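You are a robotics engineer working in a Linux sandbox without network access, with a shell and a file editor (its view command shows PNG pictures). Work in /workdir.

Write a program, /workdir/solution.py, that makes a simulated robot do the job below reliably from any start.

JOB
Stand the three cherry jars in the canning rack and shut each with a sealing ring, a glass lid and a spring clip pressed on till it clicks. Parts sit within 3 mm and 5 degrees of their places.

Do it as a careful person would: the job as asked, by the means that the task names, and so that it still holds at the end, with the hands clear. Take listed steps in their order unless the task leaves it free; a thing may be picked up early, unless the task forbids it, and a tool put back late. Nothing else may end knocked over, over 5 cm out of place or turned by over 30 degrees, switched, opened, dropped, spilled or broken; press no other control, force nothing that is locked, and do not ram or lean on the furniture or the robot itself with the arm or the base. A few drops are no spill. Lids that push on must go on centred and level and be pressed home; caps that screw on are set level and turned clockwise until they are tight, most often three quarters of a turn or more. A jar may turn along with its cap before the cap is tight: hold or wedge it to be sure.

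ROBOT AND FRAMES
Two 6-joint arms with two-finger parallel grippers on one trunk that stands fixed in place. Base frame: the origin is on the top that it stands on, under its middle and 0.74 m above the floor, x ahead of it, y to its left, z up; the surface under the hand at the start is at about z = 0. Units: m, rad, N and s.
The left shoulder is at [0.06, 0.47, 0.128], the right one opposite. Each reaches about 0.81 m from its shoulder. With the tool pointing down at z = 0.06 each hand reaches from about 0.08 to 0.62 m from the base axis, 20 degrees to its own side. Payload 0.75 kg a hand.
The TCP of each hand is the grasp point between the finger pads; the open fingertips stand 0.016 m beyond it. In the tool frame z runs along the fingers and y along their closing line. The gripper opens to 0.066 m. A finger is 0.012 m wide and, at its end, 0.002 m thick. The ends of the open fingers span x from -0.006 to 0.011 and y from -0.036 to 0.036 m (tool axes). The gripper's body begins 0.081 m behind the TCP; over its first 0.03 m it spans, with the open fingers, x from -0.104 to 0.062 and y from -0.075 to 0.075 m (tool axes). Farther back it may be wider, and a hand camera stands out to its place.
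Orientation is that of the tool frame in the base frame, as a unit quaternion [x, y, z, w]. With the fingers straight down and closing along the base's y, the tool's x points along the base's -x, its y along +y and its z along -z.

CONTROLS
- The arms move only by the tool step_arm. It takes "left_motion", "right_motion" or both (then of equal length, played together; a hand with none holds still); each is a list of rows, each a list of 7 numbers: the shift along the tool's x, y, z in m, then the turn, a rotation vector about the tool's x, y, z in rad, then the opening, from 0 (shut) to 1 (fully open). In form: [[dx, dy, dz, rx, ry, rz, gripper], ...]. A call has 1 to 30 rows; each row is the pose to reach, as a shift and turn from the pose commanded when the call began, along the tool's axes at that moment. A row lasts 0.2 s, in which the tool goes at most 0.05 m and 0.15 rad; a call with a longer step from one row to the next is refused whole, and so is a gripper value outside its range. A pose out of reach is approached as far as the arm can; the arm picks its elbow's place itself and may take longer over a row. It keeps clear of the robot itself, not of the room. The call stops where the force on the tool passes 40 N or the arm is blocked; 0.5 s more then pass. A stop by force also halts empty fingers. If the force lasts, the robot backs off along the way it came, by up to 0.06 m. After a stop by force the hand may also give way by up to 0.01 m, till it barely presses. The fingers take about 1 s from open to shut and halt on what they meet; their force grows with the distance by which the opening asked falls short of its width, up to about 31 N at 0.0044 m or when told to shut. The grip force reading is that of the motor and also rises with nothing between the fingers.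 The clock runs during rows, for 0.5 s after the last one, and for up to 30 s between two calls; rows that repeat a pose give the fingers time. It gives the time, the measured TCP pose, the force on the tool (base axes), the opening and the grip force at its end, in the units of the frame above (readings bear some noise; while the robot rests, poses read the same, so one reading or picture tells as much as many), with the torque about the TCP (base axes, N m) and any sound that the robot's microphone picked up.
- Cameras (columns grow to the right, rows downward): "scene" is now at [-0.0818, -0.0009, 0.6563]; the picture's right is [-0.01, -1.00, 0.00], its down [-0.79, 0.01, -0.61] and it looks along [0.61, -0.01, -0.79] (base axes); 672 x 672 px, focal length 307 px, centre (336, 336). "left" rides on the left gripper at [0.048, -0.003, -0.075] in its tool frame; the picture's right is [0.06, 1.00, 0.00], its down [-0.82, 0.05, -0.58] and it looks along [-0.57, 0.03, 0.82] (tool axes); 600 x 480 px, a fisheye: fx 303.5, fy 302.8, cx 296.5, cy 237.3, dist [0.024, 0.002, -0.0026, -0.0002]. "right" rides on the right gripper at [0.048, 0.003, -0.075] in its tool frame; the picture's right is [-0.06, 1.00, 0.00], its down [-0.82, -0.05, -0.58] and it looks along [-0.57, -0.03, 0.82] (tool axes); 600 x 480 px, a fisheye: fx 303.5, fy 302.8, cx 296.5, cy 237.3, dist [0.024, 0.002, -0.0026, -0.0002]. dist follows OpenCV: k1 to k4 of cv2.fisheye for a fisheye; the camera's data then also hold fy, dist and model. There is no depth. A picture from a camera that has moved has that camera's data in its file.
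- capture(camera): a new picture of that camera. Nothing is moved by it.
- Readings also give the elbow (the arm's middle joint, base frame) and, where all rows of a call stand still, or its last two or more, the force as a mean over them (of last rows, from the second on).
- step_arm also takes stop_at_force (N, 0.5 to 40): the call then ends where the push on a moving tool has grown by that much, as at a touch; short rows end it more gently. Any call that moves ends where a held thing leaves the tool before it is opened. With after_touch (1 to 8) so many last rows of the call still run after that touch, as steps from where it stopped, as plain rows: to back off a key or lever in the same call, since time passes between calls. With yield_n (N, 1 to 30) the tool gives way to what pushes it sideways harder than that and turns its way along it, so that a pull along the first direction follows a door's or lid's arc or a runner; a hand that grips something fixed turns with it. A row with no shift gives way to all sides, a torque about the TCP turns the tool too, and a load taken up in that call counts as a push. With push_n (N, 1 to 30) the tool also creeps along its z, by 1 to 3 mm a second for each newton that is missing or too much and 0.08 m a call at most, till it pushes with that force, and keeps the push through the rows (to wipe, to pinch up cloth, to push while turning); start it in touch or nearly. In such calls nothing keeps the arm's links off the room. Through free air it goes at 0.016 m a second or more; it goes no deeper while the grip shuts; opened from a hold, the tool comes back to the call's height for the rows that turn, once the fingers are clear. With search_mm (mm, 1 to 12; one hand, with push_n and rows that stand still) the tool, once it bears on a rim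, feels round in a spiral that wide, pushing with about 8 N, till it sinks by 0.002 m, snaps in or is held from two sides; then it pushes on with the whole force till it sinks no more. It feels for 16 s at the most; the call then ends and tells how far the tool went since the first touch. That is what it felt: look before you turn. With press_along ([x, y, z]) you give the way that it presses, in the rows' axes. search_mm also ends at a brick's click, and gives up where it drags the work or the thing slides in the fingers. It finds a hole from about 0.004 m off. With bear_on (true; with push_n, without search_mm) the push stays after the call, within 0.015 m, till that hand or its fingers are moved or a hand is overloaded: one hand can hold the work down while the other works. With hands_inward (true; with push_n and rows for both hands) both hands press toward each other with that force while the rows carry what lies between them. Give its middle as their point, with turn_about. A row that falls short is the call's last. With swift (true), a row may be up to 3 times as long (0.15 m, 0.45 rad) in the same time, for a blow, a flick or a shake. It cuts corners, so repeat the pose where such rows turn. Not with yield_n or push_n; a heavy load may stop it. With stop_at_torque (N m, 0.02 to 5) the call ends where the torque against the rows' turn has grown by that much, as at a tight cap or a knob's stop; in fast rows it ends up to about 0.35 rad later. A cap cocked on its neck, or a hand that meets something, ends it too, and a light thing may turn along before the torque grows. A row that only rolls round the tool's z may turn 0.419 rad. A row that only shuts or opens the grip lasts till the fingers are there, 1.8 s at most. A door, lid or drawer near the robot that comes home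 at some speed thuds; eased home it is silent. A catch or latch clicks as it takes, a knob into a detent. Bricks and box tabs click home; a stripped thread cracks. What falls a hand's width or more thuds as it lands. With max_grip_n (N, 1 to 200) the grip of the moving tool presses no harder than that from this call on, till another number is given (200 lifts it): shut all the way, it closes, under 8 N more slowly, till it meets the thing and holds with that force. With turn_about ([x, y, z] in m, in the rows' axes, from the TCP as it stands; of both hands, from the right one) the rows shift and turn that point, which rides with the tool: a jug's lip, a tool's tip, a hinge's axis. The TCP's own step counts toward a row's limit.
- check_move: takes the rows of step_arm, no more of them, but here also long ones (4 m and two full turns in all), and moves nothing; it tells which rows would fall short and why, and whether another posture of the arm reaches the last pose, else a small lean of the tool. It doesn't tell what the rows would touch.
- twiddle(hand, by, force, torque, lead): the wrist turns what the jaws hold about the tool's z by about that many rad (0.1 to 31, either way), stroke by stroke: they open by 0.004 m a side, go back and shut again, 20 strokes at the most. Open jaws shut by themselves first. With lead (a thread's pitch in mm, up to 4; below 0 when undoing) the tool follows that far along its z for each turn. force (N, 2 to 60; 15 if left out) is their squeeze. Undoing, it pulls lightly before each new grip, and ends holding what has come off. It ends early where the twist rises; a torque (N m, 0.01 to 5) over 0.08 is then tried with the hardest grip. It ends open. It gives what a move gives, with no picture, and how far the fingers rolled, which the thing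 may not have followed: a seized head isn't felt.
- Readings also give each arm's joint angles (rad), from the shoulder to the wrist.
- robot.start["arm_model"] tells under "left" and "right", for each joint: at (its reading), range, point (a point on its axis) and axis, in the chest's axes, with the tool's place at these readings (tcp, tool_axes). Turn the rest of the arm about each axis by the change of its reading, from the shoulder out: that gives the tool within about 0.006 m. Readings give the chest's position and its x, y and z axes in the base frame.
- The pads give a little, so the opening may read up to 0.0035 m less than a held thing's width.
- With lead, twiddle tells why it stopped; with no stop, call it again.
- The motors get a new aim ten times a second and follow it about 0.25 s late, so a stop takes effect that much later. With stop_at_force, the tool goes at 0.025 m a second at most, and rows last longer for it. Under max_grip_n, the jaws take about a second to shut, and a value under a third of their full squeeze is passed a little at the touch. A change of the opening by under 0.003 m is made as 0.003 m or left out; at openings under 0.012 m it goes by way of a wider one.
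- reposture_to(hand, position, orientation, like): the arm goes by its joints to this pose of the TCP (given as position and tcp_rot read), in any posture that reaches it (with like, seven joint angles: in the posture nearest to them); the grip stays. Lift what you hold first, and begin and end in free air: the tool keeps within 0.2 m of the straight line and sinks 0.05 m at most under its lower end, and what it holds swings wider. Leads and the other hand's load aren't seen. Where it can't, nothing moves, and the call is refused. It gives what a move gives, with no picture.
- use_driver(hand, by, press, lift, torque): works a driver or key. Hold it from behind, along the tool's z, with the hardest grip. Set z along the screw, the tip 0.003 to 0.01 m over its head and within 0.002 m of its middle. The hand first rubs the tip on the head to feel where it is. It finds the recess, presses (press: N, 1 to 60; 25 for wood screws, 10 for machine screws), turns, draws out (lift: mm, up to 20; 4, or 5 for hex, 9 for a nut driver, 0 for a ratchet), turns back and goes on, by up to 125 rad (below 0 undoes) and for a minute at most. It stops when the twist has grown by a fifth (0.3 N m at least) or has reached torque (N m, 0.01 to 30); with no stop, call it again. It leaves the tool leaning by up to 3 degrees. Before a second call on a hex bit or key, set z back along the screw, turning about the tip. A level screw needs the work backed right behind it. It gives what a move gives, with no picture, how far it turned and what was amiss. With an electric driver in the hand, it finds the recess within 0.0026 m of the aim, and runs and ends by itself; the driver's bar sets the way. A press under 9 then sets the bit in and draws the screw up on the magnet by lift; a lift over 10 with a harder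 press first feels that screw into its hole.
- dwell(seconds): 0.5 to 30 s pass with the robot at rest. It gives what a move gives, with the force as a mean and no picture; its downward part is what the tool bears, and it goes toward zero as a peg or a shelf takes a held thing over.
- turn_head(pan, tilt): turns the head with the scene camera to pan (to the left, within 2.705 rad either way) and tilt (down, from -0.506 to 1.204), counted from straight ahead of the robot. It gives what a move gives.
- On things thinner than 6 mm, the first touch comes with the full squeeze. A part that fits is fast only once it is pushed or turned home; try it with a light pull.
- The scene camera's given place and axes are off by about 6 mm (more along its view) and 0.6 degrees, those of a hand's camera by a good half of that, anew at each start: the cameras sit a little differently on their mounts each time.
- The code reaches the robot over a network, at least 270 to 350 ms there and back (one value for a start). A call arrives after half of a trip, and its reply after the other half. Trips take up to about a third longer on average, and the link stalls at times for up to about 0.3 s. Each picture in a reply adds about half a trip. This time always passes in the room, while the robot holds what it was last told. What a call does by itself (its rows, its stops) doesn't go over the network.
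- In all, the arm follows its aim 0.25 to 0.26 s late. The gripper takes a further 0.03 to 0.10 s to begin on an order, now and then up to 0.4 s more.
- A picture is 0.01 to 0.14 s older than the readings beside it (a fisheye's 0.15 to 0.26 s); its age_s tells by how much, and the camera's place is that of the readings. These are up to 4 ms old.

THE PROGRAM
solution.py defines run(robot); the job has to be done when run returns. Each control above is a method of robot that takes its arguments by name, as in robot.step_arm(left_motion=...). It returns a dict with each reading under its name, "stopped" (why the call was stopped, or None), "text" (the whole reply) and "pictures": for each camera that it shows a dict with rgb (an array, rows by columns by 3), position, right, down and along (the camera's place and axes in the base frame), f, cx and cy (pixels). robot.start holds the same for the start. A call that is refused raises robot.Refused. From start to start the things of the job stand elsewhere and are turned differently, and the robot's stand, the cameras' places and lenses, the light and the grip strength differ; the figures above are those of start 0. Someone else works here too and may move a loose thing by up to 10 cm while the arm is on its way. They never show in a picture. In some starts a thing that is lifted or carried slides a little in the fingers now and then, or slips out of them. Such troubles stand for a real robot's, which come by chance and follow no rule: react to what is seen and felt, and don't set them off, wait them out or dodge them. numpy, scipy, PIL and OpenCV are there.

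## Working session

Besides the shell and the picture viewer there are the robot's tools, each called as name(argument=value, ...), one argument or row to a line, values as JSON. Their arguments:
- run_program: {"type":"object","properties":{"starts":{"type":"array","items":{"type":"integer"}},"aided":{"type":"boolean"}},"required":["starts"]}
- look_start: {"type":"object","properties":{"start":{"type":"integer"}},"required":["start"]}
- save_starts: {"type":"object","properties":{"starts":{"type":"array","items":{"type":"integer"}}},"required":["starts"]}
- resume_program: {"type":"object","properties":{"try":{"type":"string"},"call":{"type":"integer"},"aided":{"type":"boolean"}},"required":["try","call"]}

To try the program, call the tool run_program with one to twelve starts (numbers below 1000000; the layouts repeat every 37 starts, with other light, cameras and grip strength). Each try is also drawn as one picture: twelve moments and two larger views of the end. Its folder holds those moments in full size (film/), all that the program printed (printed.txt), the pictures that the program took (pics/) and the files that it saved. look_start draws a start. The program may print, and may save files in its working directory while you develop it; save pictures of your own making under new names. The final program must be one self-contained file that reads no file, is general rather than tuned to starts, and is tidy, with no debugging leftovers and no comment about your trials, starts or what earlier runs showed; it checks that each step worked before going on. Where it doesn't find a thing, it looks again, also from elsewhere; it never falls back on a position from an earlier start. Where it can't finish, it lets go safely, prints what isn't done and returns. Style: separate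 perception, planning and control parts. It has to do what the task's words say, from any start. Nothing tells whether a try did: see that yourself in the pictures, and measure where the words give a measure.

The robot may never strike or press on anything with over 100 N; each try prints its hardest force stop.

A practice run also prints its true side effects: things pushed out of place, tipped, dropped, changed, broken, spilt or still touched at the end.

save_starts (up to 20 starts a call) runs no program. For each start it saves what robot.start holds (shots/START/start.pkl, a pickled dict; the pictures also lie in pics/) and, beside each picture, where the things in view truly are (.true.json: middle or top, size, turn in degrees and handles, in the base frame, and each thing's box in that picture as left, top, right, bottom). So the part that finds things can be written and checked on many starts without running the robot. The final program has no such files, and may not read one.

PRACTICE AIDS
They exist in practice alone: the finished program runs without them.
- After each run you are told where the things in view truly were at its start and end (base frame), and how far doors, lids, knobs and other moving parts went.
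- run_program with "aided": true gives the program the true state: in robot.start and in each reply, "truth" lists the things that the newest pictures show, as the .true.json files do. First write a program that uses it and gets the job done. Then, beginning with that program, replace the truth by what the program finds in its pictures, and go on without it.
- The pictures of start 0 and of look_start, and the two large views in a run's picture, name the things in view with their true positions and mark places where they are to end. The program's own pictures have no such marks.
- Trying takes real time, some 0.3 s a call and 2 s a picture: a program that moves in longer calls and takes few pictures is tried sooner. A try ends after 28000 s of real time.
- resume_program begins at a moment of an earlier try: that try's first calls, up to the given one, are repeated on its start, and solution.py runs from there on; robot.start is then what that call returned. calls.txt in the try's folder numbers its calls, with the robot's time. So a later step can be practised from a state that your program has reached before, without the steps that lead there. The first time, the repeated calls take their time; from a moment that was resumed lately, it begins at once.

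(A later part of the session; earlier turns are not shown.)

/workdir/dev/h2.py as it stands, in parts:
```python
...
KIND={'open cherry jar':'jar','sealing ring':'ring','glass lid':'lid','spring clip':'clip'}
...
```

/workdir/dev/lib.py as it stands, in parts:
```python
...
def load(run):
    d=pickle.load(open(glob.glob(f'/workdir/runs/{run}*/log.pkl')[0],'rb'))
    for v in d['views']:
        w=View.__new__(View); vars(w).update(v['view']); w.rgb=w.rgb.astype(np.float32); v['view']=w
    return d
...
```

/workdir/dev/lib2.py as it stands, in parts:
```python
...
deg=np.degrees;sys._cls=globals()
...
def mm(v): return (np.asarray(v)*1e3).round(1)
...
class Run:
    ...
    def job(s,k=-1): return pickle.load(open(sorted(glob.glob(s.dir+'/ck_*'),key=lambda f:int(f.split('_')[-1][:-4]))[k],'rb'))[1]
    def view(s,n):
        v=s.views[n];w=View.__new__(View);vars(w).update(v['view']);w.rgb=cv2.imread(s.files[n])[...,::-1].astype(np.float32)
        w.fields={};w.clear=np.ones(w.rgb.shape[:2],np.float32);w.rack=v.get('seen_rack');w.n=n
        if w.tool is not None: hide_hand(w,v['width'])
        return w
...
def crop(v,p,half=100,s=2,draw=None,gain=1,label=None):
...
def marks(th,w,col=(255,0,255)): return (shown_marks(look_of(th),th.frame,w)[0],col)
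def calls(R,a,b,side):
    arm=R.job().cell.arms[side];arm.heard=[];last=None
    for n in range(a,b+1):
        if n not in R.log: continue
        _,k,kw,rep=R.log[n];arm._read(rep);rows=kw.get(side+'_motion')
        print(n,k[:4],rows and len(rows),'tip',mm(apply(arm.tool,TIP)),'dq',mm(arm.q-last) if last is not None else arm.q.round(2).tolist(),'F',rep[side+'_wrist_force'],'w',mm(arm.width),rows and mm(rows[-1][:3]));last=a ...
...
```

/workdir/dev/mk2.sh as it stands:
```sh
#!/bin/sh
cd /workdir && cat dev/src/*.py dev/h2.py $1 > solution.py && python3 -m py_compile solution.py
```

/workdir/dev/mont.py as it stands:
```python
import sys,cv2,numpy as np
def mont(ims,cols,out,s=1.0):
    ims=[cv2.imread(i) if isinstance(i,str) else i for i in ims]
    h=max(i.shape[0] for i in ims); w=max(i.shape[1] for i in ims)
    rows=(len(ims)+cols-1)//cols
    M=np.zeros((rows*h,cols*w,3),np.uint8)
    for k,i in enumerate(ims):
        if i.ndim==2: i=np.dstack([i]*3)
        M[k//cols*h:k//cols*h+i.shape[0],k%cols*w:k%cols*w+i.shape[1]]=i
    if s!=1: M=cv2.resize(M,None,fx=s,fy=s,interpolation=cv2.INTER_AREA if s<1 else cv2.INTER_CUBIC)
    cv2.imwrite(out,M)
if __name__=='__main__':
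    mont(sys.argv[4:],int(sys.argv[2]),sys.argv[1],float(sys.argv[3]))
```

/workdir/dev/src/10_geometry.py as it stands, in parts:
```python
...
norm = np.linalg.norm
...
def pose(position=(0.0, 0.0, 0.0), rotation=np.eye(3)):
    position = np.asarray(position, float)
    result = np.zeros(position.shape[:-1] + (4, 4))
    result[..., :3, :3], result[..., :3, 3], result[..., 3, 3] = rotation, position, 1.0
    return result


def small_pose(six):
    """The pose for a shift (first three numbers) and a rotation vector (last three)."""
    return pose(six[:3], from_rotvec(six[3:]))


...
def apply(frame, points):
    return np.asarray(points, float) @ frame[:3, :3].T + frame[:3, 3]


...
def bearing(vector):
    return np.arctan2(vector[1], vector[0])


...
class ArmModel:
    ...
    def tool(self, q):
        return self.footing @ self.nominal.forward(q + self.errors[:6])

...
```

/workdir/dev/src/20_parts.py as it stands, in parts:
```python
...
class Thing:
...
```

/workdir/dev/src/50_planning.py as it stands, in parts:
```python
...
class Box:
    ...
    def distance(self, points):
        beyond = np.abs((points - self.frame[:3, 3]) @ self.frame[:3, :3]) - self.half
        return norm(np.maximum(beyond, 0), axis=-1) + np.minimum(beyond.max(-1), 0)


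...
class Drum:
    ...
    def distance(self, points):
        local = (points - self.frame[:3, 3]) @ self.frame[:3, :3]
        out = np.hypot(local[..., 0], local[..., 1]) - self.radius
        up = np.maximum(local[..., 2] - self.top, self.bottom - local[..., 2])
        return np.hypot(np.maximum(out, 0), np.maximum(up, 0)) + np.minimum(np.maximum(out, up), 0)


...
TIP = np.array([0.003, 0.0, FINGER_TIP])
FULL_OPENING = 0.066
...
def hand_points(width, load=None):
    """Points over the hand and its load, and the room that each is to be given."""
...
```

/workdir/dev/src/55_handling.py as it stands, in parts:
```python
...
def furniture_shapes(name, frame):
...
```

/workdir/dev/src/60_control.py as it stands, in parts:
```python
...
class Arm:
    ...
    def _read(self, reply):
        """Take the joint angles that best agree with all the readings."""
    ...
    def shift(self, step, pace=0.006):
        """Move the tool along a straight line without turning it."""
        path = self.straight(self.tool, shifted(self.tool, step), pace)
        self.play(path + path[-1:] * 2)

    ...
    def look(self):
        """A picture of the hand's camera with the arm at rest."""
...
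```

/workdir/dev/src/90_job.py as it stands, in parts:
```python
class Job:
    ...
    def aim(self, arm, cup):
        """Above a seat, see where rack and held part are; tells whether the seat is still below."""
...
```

```bash
cd /workdir/dev && grep -E "gauge|found clip" ../runs/032_start38/trace.txt | cut -c1-220; cat > t.py <<'E'
from lib2 import *
R=Run('032_start38');calls(R,610,616,'left');J=R.job();W=J.world
print({k:(mm(f[:2,3]),deg(bearing(f[:,0])).round()) for k,f in W.furniture.items()},[t for v in R.views.values() for t in v['truth'] if 'pot' in t['name']][0])
ims=[]
for n in [n for n in R.views if 600<n<623]:
    v=R.view(n);th=Thing(*R.views[n]['loose'][0]);ims.append(crop(v,th.position,200,1,[marks(th,v)],label=str(n)))
arm=J.cell.arms['left'];arm.heard=[];arm._read(R.log[615][3]);P=apply(arm.tool,hand_points(.013)[0])
for k,f in W.furniture.items(): print(k,[mm(s.distance(P).min()) for s in furniture_shapes(k,f)][:4])
print(mm(P[:,2].min()),arm.tool[:3,:3].round(2).tolist())
mont(ims[:6],3,'../v/a.png')
E
python3 t.py
```

```text
  94  200s gauge [ 1.7 -1.2 -0. ] {'rack': array([330.,  78.]), 'ring board': array([ 321., -196.]), 'clip board': array([381., 380.]), 'pot': array([652., 546.]), 'leaflet': array([533., 148.])}
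  94  200s   found clip 0.49 at [403. 538.  13.] tilt 8 err [6.5 1.4 0.8] T(tilt 91 z [-1. 24.])
  94  200s   found clip 0.46 at [445. 261.   8.] tilt 3 err [ 2.4 -0.1  1.2] T(tilt 90 z [ 0. 14.])
  94  200s   found clip 0.36 at [495. 488.   3.] tilt 18 err [ 3.1 -0.9 -3.8] T(tilt 90 z [ 0. 14.])
610 step 2 tip [502.3 517.4  47.1] dq [0.19, 0.14, 2.11, -0.29, 0.42, -2.86] F [-1.1, -0.2, -1.9] w 13.0 [-0.3  1.8 -2.6]
612 step 6 tip [501.9 517.6  23.6] dq [  0.2  51.2  29.2 -50.9 -81.6  58.1] F [2.0, 0.1, 4.2] w 13.0 [-18.2  -3.7  24.5]
613 step 4 tip [501.7 518.8  22.9] dq [  0.2   1.8   0.1  16.2  -2.1 -13.8] F [2.1, -0.1, 0.1] w 13.0 [ 4.7 -0.5 -4.3]
614 step 6 tip [504.  518.9  13. ] dq [  0.5  26.7  12.1 -57.1 -51.5  54.7] F [-1.7, 0.0, 13.5] w 13.1 [-13.2  -3.   17.6]
615 step 5 tip [505.2 519.1  13.7] dq [ -1.   -5.   28.2 -84.1 -62.4  78.2] F [8.8, 2.3, 4.2] w 13.0 [ 2.5 -0.4 -4.1]
616 step 9 tip [504.1 517.8  51.9] dq [  -0.6  -93.4  -37.1  144.5  130.9 -148.6] F [-0.7, -1.2, -5.9] w 13.0 [ 35.4   6.4 -40.9]
{'rack': (array([329.3,  78.1]), np.float64(26.0)), 'ring board': (array([ 321. , -195.9]), np.float64(-91.0)), 'clip board': (array([381.2, 379.5]), np.float64(89.0)), 'pot': (array([652.4, 545.7]), np.float64(0.0)), 'leaflet': (array([533.1, 148.4]), np.float64(6.0))} {'name': 'canning pot', 'centre': [0.638, 0.545, 0.085], 'size': [0.313, 0.244, 0.17], 'yaw': -93.0, 'tilt': 0, 'foot_top_z': [0.0, 0.17]}
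rack [np.float64(269.2), np.float64(302.5), np.float64(404.4), np.float64(339.2)]
ring board [np.float64(505.5), np.float64(541.7), np.float64(548.2), np.float64(628.4)]
clip board [np.float64(32.0), np.float64(137.0), np.float64(65.6), np.float64(16.7)]
pot [np.float64(21.5), np.float64(96.4)]
leaflet [np.float64(115.9)]
10.3 [[0.83, 0.03, 0.55], [0.02, -1.0, 0.02], [0.55, -0.01, -0.83]]
```

View /workdir/v/a.png

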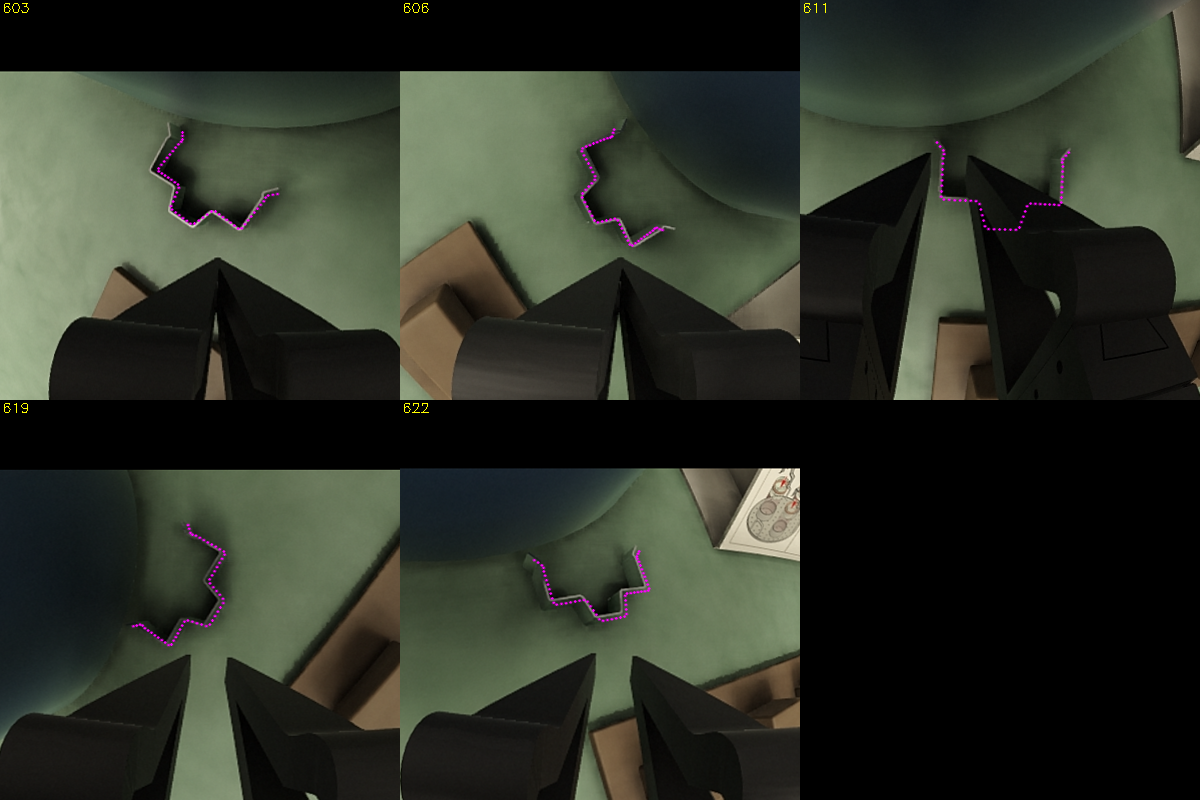

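```bash
cd /workdir && f(){ grep -v "rack . after\|jar under\|trim\|shut" | cut -c1-128; }; echo 40; sed -n '/===== clip/,$p' runs/032_start40/trace.txt | f | grep -v "lower\|press\|held 0\|picked" | head -42; echo 44; grep -B7 -A1 "TROUBLE" runs/032_start44/trace.txt | f | grep -v '!!'
```

```text
40
 367  783s ===== clip cup 1
 375  808s inspect clip l 2 0.62 at [413. 249.  15.] tilt 0 err [ 0.8 -0.2  0.2] T(tilt 90 z [ 8. 22.])
 375  808s move left shift stage [165.9 161. ] cost 1.22 lean 0/0
 398  859s inspect clip l 2 0.61 at [160. 159.   7.] tilt 1 err [ 0.9  0.7 -0.2] T(tilt 90 z [ 0. 14.])
 398  859s move left seat final cost 0.52 lean 44/45
 423  914s SEATED clip 0.40 off [-0.2  0.3  0.3] at [286. -48.  99.] tilt 1 err [ 0.1 -0.5 -0.9] T(tilt 0 z [ 80. 121.])
 434  946s !! step_arm snap None
 435  948s CLICK
 435  948s ===== clip cup 2
 442  964s inspect clip l 2 0.62 at [398. 466.   8.] tilt 1 err [1.  0.3 1.5] T(tilt 90 z [ 0. 14.])
 442  964s move left seat final cost 0.47 lean 44/45
 452  994s !! step_arm thud stopped in row 6 (left hand): the held thing left the tool; the commanded pose is now the measured o
 453  995s TROUBLE the left arm was stopped: stopped in row 6 (left hand): the held thing left the tool; the commanded pose is n
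 462 1011s inspect clip l None 0.62 at [359.  38.  12.] tilt 0 err [-45.6 -58.9  -9. ] T(tilt 145 z [-1. 43.])
 462 1011s SEARCH clip [358.6  31.6  12. ]
 480 1048s inspect clip l None 0.25 at [384. 163.  -2.] tilt 24 err [-19.5  65.5 -22.5] T(tilt 145 z [-1. 43.])
 528 1153s inspect clip l None 0.30 at [184. 696.   2.] tilt 35 err [-87.3 362.2  -4.5] T(tilt 90 z [ 0. 14.])
 538 1180s inspect clip l None 0.29 at [622.  60.   4.] tilt 15 err [217.8 -36.5 -17.2] T(tilt 145 z [-1. 43.])
 547 1204s inspect clip l None 0.28 at [584. 228.  15.] tilt 17 err [180.7 131.6  -5.7] T(tilt 145 z [-1. 43.])
 591 1294s inspect clip l 2 0.60 at [273. 334.   8.] tilt 1 err [1.9 0.8 0.6] T(tilt 90 z [ 0. 14.])
 591 1294s TROUBLE it was not where it had been seen ['fit_part', 'prepare']
 597 1306s inspect clip l 2 0.61 at [273. 335.   8.] tilt 0 err [1.8 0.9 0.6] T(tilt 90 z [ 0. 14.])
 597 1306s move left shift stage [245.2 203. ] cost 1.23 lean 0/0
 618 1347s inspect clip l 2 0.60 at [241. 200.   8.] tilt 2 err [0.8 1.1 0.8] T(tilt 90 z [ 0. 14.])
 618 1347s move left seat final cost 0.46 lean 44/45
 645 1411s SEATED clip 0.40 off [-0.4  0.9  1.9] at [371.  18. 101.] tilt 3 err [-0.6 -0.5  0.7] T(tilt 0 z [ 80. 121.])
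 658 1440s !! step_arm snap None
 659 1442s CLICK
 659 1442s ===== clip cup 0
 669 1466s inspect clip l None 0.28 at [356. 664.  16.] tilt 33 err [-48.1 568.3  -4.6] T(tilt 144 z [-1. 43.])
 669 1466s SEARCH clip [356.1 658.1  19.9]
 684 1493s inspect clip l 2 0.37 at [541. 756.  23.] tilt 43 err [136.9 660.7   1.9] T(tilt 144 z [-1. 43.])
 684 1493s TROUBLE it was not where it had been seen ['fit_part', 'prepare']
 693 1511s inspect clip l None 0.37 at [541. 756.  23.] tilt 43 err [136.9 660.7   1.9] T(tilt 144 z [-1. 43.])
 693 1511s SEARCH clip [541.  751.5  18.2]
 749 1632s inspect clip l None 0.28 at [584.  55.  10.] tilt 22 err [179.9 -41.6 -10.5] T(tilt 144 z [-1. 43.])
 758 1653s inspect clip l None 0.28 at [630.  44.  14.] tilt 9 err [226.4 -52.2  -7.4] T(tilt 144 z [-1. 43.])
 767 1676s inspect clip l None 0.28 at [585. 230.  18.] tilt 13 err [181.3 133.8  -3.1] T(tilt 144 z [-1. 43.])
 815 1777s inspect clip l None 0.34 at [391. 375.  12.] tilt 15 err [-13.2 278.9  -8.5] T(tilt 144 z [-1. 43.])
 825 1805s inspect clip r None 0.28 at [ 566. -141.    8.] tilt 22 err [ 194.4 -157.8  -91.3] T(tilt 0 z [ 78. 119.])
 835 1830s inspect clip r None 0.25 at [582.  97.  12.] tilt 7 err [177.7   0.9  -8.7] T(tilt 144 z [-1. 43.])
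 835 1830s TROUBLE no clip is to be found ['prepare', 'search']
44
 237  520s SEATED ring 0.79 off [-0.7 -0.1 -0.2] at [337.  42.  94.] tilt 0 err [-0.3  0.2 -0.3] T(tilt 0 z [92. 95.])
 237  520s ===== ring cup 1
 243  533s inspect ring r 2 0.68 at [ 278. -293.   23.] tilt 1 err [ 1.7 -2.1  1.3] T(tilt 0 z [20. 23.])
 243  533s move right any final cost 0.12 lean 12/12
 250  548s    lower [ 0.7  0.1 -0.4]
 252  552s TROUBLE the fingers did not close on it as they should ['fit_part', 'pick']
 259  565s inspect ring r 2 0.81 at [ 278. -292.   22.] tilt 1 err [ 1.9 -0.7  0.3] T(tilt 0 z [20. 23.])
--
 440  941s    lower [-0.8 -0.2  1.3]
 448  954s inspect clip l 2 0.60 at [178. 100.   7.] tilt 4 err [-1.8 -2.4  0.1] T(tilt 90 z [ 0. 14.])
 448  954s move left seat final cost 0.65 lean 49/45
 454  968s    lower [ 0.6  0.9 -0.8]
 457  975s TROUBLE the left arm was stopped: stopped in row 7 (left hand): the held thing left the tool; the commanded pose is n
 464  989s inspect clip l 2 0.56 at [173.  99.   7.] tilt 3 err [-1.3 -1.3  0.1] T(tilt 90 z [ 0. 14.])
--
 529 1156s    lower [ 1.1 -0.6  3.8]
 537 1168s inspect clip l 2 0.60 at [179.  98.   7.] tilt 2 err [-1.5 -2.3  0.1] T(tilt 90 z [ 0. 14.])
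 537 1168s move left seat final cost 0.63 lean 42/50
 543 1180s    lower [ 0.1 -0.3 -0.6]
 546 1187s TROUBLE the left arm was stopped: stopped in row 7 (left hand): the held thing left the tool; the commanded pose is n
 553 1208s inspect clip r 2 0.59 at [164.  97.   7.] tilt 1 err [-0.9 -1.9 -0.2] T(tilt 90 z [ 0. 14.])
```

```bash
cd /workdir/dev && grep -E "cal |gauge" ../runs/032_start44/trace.txt | cut -c1-100; cat > t.py <<'E'
from lib2 import *
R=Run('032_start44');calls(R,452,456,'left');calls(R,541,545,'left')
J=R.job();print(mm(J.cell.arms['left'].model.errors))
ims=[]
for n in (452,541,460,463):
    n=min(R.views,key=lambda m:abs(m-n));v=R.view(n);th=min([Thing(*t) for t in R.views[n]['loose']],key=lambda t:norm(t.position-(.18,.1,0)));ims.append(crop(v,th.position,150 if len(ims)<2 else 100,1.33 if len(ims)<2 else 2,[marks(th,v)],label=str(n)))
    print(n,[t for t in R.views[n]['truth'] if 'clip' in t['name'] and t['centre'][0]<.25])
mont(ims[:6],4,'../v/a.png')
E
python3 t.py
```

```text
  28   75s cal left 0.39
  52  135s cal right 0.44
  95  208s gauge [-0.5  4.5 -0. ] {'rack': array([370., -10.]), 'ring board': array([ 324., -291.]),
453 step 7 tip [193.8 103.4  22. ] dq [-0.88, 0.53, 1.68, -0.7, 1.41, 2.34] F [2.2, -1.1, 2.9] w 36.0 [19.1  0.1 20.6]
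454 step 7 tip [193.8 103.6   5.2] dq [  0.3  34.8   6.2  -3.1 -30.4  26. ] F [1.7, -1.5, 4.1] w 36.0 [12.1 -0.5 10.7]
455 step 3 tip [193.6 103.4   4.7] dq [ 1.3  1.5  1.8 -5.  -1.3  1.4] F [-0.3, 1.6, 4.5] w 20.7 [ 0. -0.  0.]
456 step 9 tip [193.5 104.6  39.7] dq [  0.3 -68.  -19.1  11.1  73.4 -55.7] F [-0.6, 0.2, 1.3] w 0.7 [-35.4   3.  -37.2]
542 step 6 tip [195.3  99.9  22. ] dq [-0.9, 0.49, 1.71, -0.66, 1.33, 2.29] F [2.0, -0.5, 3.1] w 36.0 [17.4 -1.3 22.8]
543 step 6 tip [194.8 100.3   5.5] dq [ -0.1  33.    9.7  -5.5 -31.5  29.2] F [2.5, -1.5, 3.3] w 36.0 [11.  -0.5 11.9]
544 step 3 tip [193.8 100.8   4.5] dq [ 0.3  0.4  5.6 -4.7 -3.3  0.7] F [-3.3, 2.1, 3.4] w 21.8 [ 0.  0. -0.]
545 step 9 tip [193.6 101.9  40.5] dq [  0.3 -68.7 -24.   14.7  79.2 -59.8] F [0.0, -0.4, 0.8] w 0.7 [-32.8   3.5 -39.1]
[ 4.2  1.3 -4.9 24.9 40.2 43.4  0.  -0.8 -0.4  3.9  1.3  1.1  0.7 -0.8  0.8 -0.8  0.   1.3]
452 [{'name': 'spring clip', 'centre': [0.18, 0.099, 0.007], 'size': [0.068, 0.014, 0.041], 'yaw': 98.0, 'tilt': 90, 'foot_top_z': [0.0, 0.014]}]
541 [{'name': 'spring clip', 'centre': [0.181, 0.096, 0.007], 'size': [0.068, 0.014, 0.041], 'yaw': 100.0, 'tilt': 90, 'foot_top_z': [0.0, 0.014]}]
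461 [{'name': 'spring clip', 'centre': [0.175, 0.097, 0.007], 'size': [0.068, 0.014, 0.041], 'yaw': 99.0, 'tilt': 90, 'foot_top_z': [0.0, 0.014]}]
464 [{'name': 'spring clip', 'centre': [0.175, 0.097, 0.007], 'size': [0.068, 0.014, 0.041], 'yaw': 99.0, 'tilt': 90, 'foot_top_z': [0.0, 0.014]}]
```

View /workdir/v/a.png

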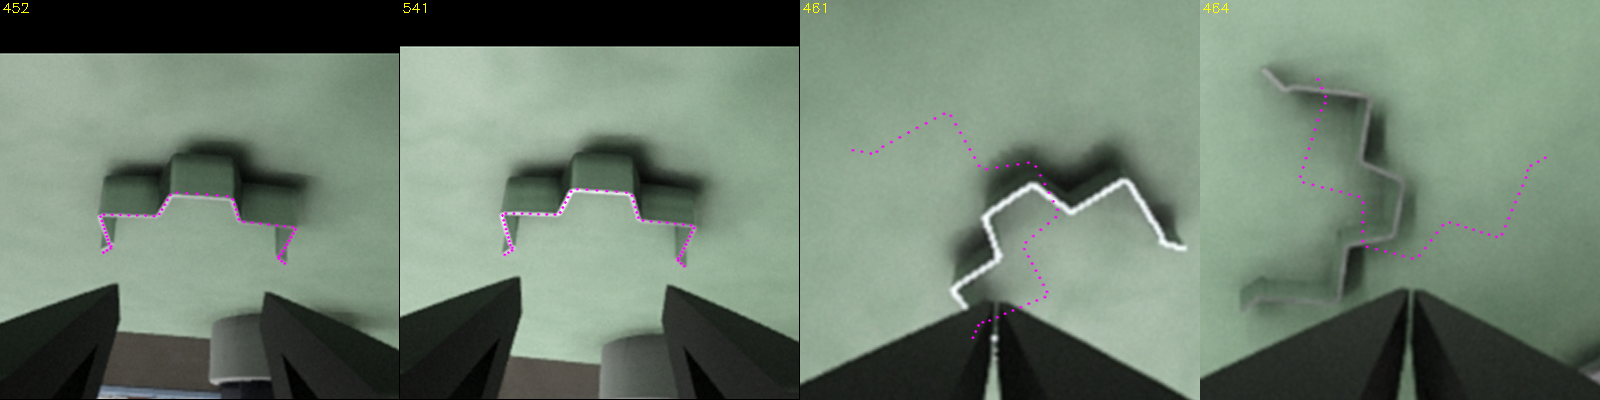

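```bash
cd /workdir && cat >> dev/h2.py <<'E'
def resume(robot,run,n):
    import glob
    global JOB
    d='/workdir/runs/'+run;f=max((f for f in glob.glob(d+'/ck_*') if int(f.split('_')[-1][:-4])<=n),key=lambda f:int(f.split('_')[-1][:-4]))
    JOB=J=pickle.load(open(f,'rb'))[1];J.cell.robot=robot;robot.n=n
    log=pickle.load(open(d+'/log.pkl','rb'))['log']
    for a in J.cell.arms.values():
        a.robot=robot;s=a.side
        for m,k,kw,rep in log:
            if m>n: break
            if k=='reposture_to' and kw['hand']==s: a.aim=pose(kw['position'],Rotation.from_quat(kw['orientation']).as_matrix())
            if k=='step_arm' and s+'_motion' in kw: r=kw[s+'_motion'][-1];a.aim=a.aim@small_pose(np.array(r[:6]));a.opening=r[6]*FULL_OPENING
        a._read(robot.start)
    J.cell.parked=set()
    return J
def truth_near(kind,p): return min((t for t in SPY.truth if KIND.get(t['name'])==kind),key=lambda t:norm(p-np.array(t['centre'])),default=None)
E
cat > dev/x15.py <<'E'
def experiment(robot):
    J=resume(robot,'032_start44',455);a=J.cell.arms['left']
    for k in range(8):
        v=a.look();t=truth_near('clip',a.tool[:3,3]);print(k,mm(apply(a.tool,TIP)),mm(a.width),a.reply['left_grasp_force'],t and (t['centre'],t['tilt'],t['foot_top_z']))
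        try: a.shift(.006*Z)
        except Trouble as e: print(e)
E
dev/mk2.sh dev/x15.py
```

```text
(no output)
```

resume_program(
  try="032_start44",
  call=455,
  aided=true,
)

```text
start 44: the program ran to its end; ended at 1000 s after 25 calls; force stops 0; side effects: none; picture: runs/033_start44/film.png
truly, at the start (base frame, m): canning rack middle [0.37, -0.015, 0.023], turned -94.0 degrees; open cherry jar middle [0.17, 0.063, 0.042], turned 59.0 degrees; sealing ring middle [0.278, -0.205, 0.022], turned -90.0 degrees; glass lid middle [0.575, -0.319, 0.01], turned 7.0 degrees; open cherry jar middle [0.137, 0.26, 0.042], turned 108.0 degrees; sealing ring middle [0.278, -0.295, 0.022], turned -90.0 degrees; glass lid middle [0.083, -0.104, 0.01], turned -51.0 degrees; open cherry jar middle [0.272, 0.445, 0.042], turned -125.0 degrees; sealing ring middle [0.278, -0.385, 0.022], turned -90.0 degrees; glass lid middle [0.355, -0.184, 0.018], turned 94.0 degrees; spring clip middle [0.419, 0.278, 0.014], turned 24.0 degrees; spring clip middle [0.411, 0.396, 0.015], turned -109.0 degrees; spring clip middle [0.48, 0.168, 0.007], turned -38.0 degrees; ring board middle [0.323, -0.295, 0.011], turned -90.0 degrees; clip board middle [0.375, 0.311, 0.019], turned -87.0 degrees; leaflet middle [0.641, -0.022, 0.133], turned -90.0 degrees
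truly, at the end (base frame, m): canning rack middle [0.37, -0.015, 0.023], turned -94.0 degrees; open cherry jar middle [0.343, 0.041, 0.052], turned 85.0 degrees; sealing ring middle [0.338, 0.039, 0.094], turned 115.0 degrees; glass lid middle [0.431, -0.02, 0.096], turned 13.0 degrees; open cherry jar middle [0.432, -0.02, 0.052], turned 136.0 degrees; sealing ring middle [0.331, -0.064, 0.094], turned 56.0 degrees; glass lid middle [0.343, 0.041, 0.096], turned -143.0 degrees; open cherry jar middle [0.335, -0.067, 0.052], turned 175.0 degrees; sealing ring middle [0.431, -0.025, 0.094], turned 174.0 degrees; glass lid middle [0.335, -0.068, 0.096], turned 62.0 degrees; spring clip middle [0.419, 0.278, 0.014], turned 24.0 degrees; spring clip middle [0.411, 0.396, 0.015], turned -109.0 degrees; spring clip middle [0.172, 0.101, 0.007], turned 94.0 degrees; clip board middle [0.375, 0.311, 0.019], turned -87.0 degrees; ring board middle [0.322, -0.295, 0.011], turned -90.0 degrees
0 [193.5 103.5   4.6] 20.7 8.8 ([0.18, 0.099, 0.007], 90, [0.0, 0.014])
1 [193.1 103.9  10.2] 20.7 8.9 ([0.179, 0.1, 0.013], 90, [0.005, 0.02])
2 [192.5 104.4  15.1] 20.7 9.2 ([0.179, 0.1, 0.017], 90, [0.01, 0.025])
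the left arm was stopped: stopped in row 3 (left hand): the held thing left the tool; the commanded pose is now the measured one
3 [192.  104.8  22.3] 0.7 0.0 ([0.172, 0.101, 0.007], 90, [0.0, 0.014])
4 [191.3 105.8  28.1] 0.7 0.0 ([0.172, 0.101, 0.007], 90, [0.0, 0.014])
5 [190.6 106.5  34.1] 0.7 0.0 ([0.172, 0.101, 0.007], 90, [0.0, 0.014])
6 [190.5 106.2  40. ] 0.7 0.0 ([0.172, 0.101, 0.007], 90, [0.0, 0.014])
7 [190.1 106.5  45.9] 0.7 0.0 ([0.172, 0.101, 0.007], 90, [0.0, 0.014])
```

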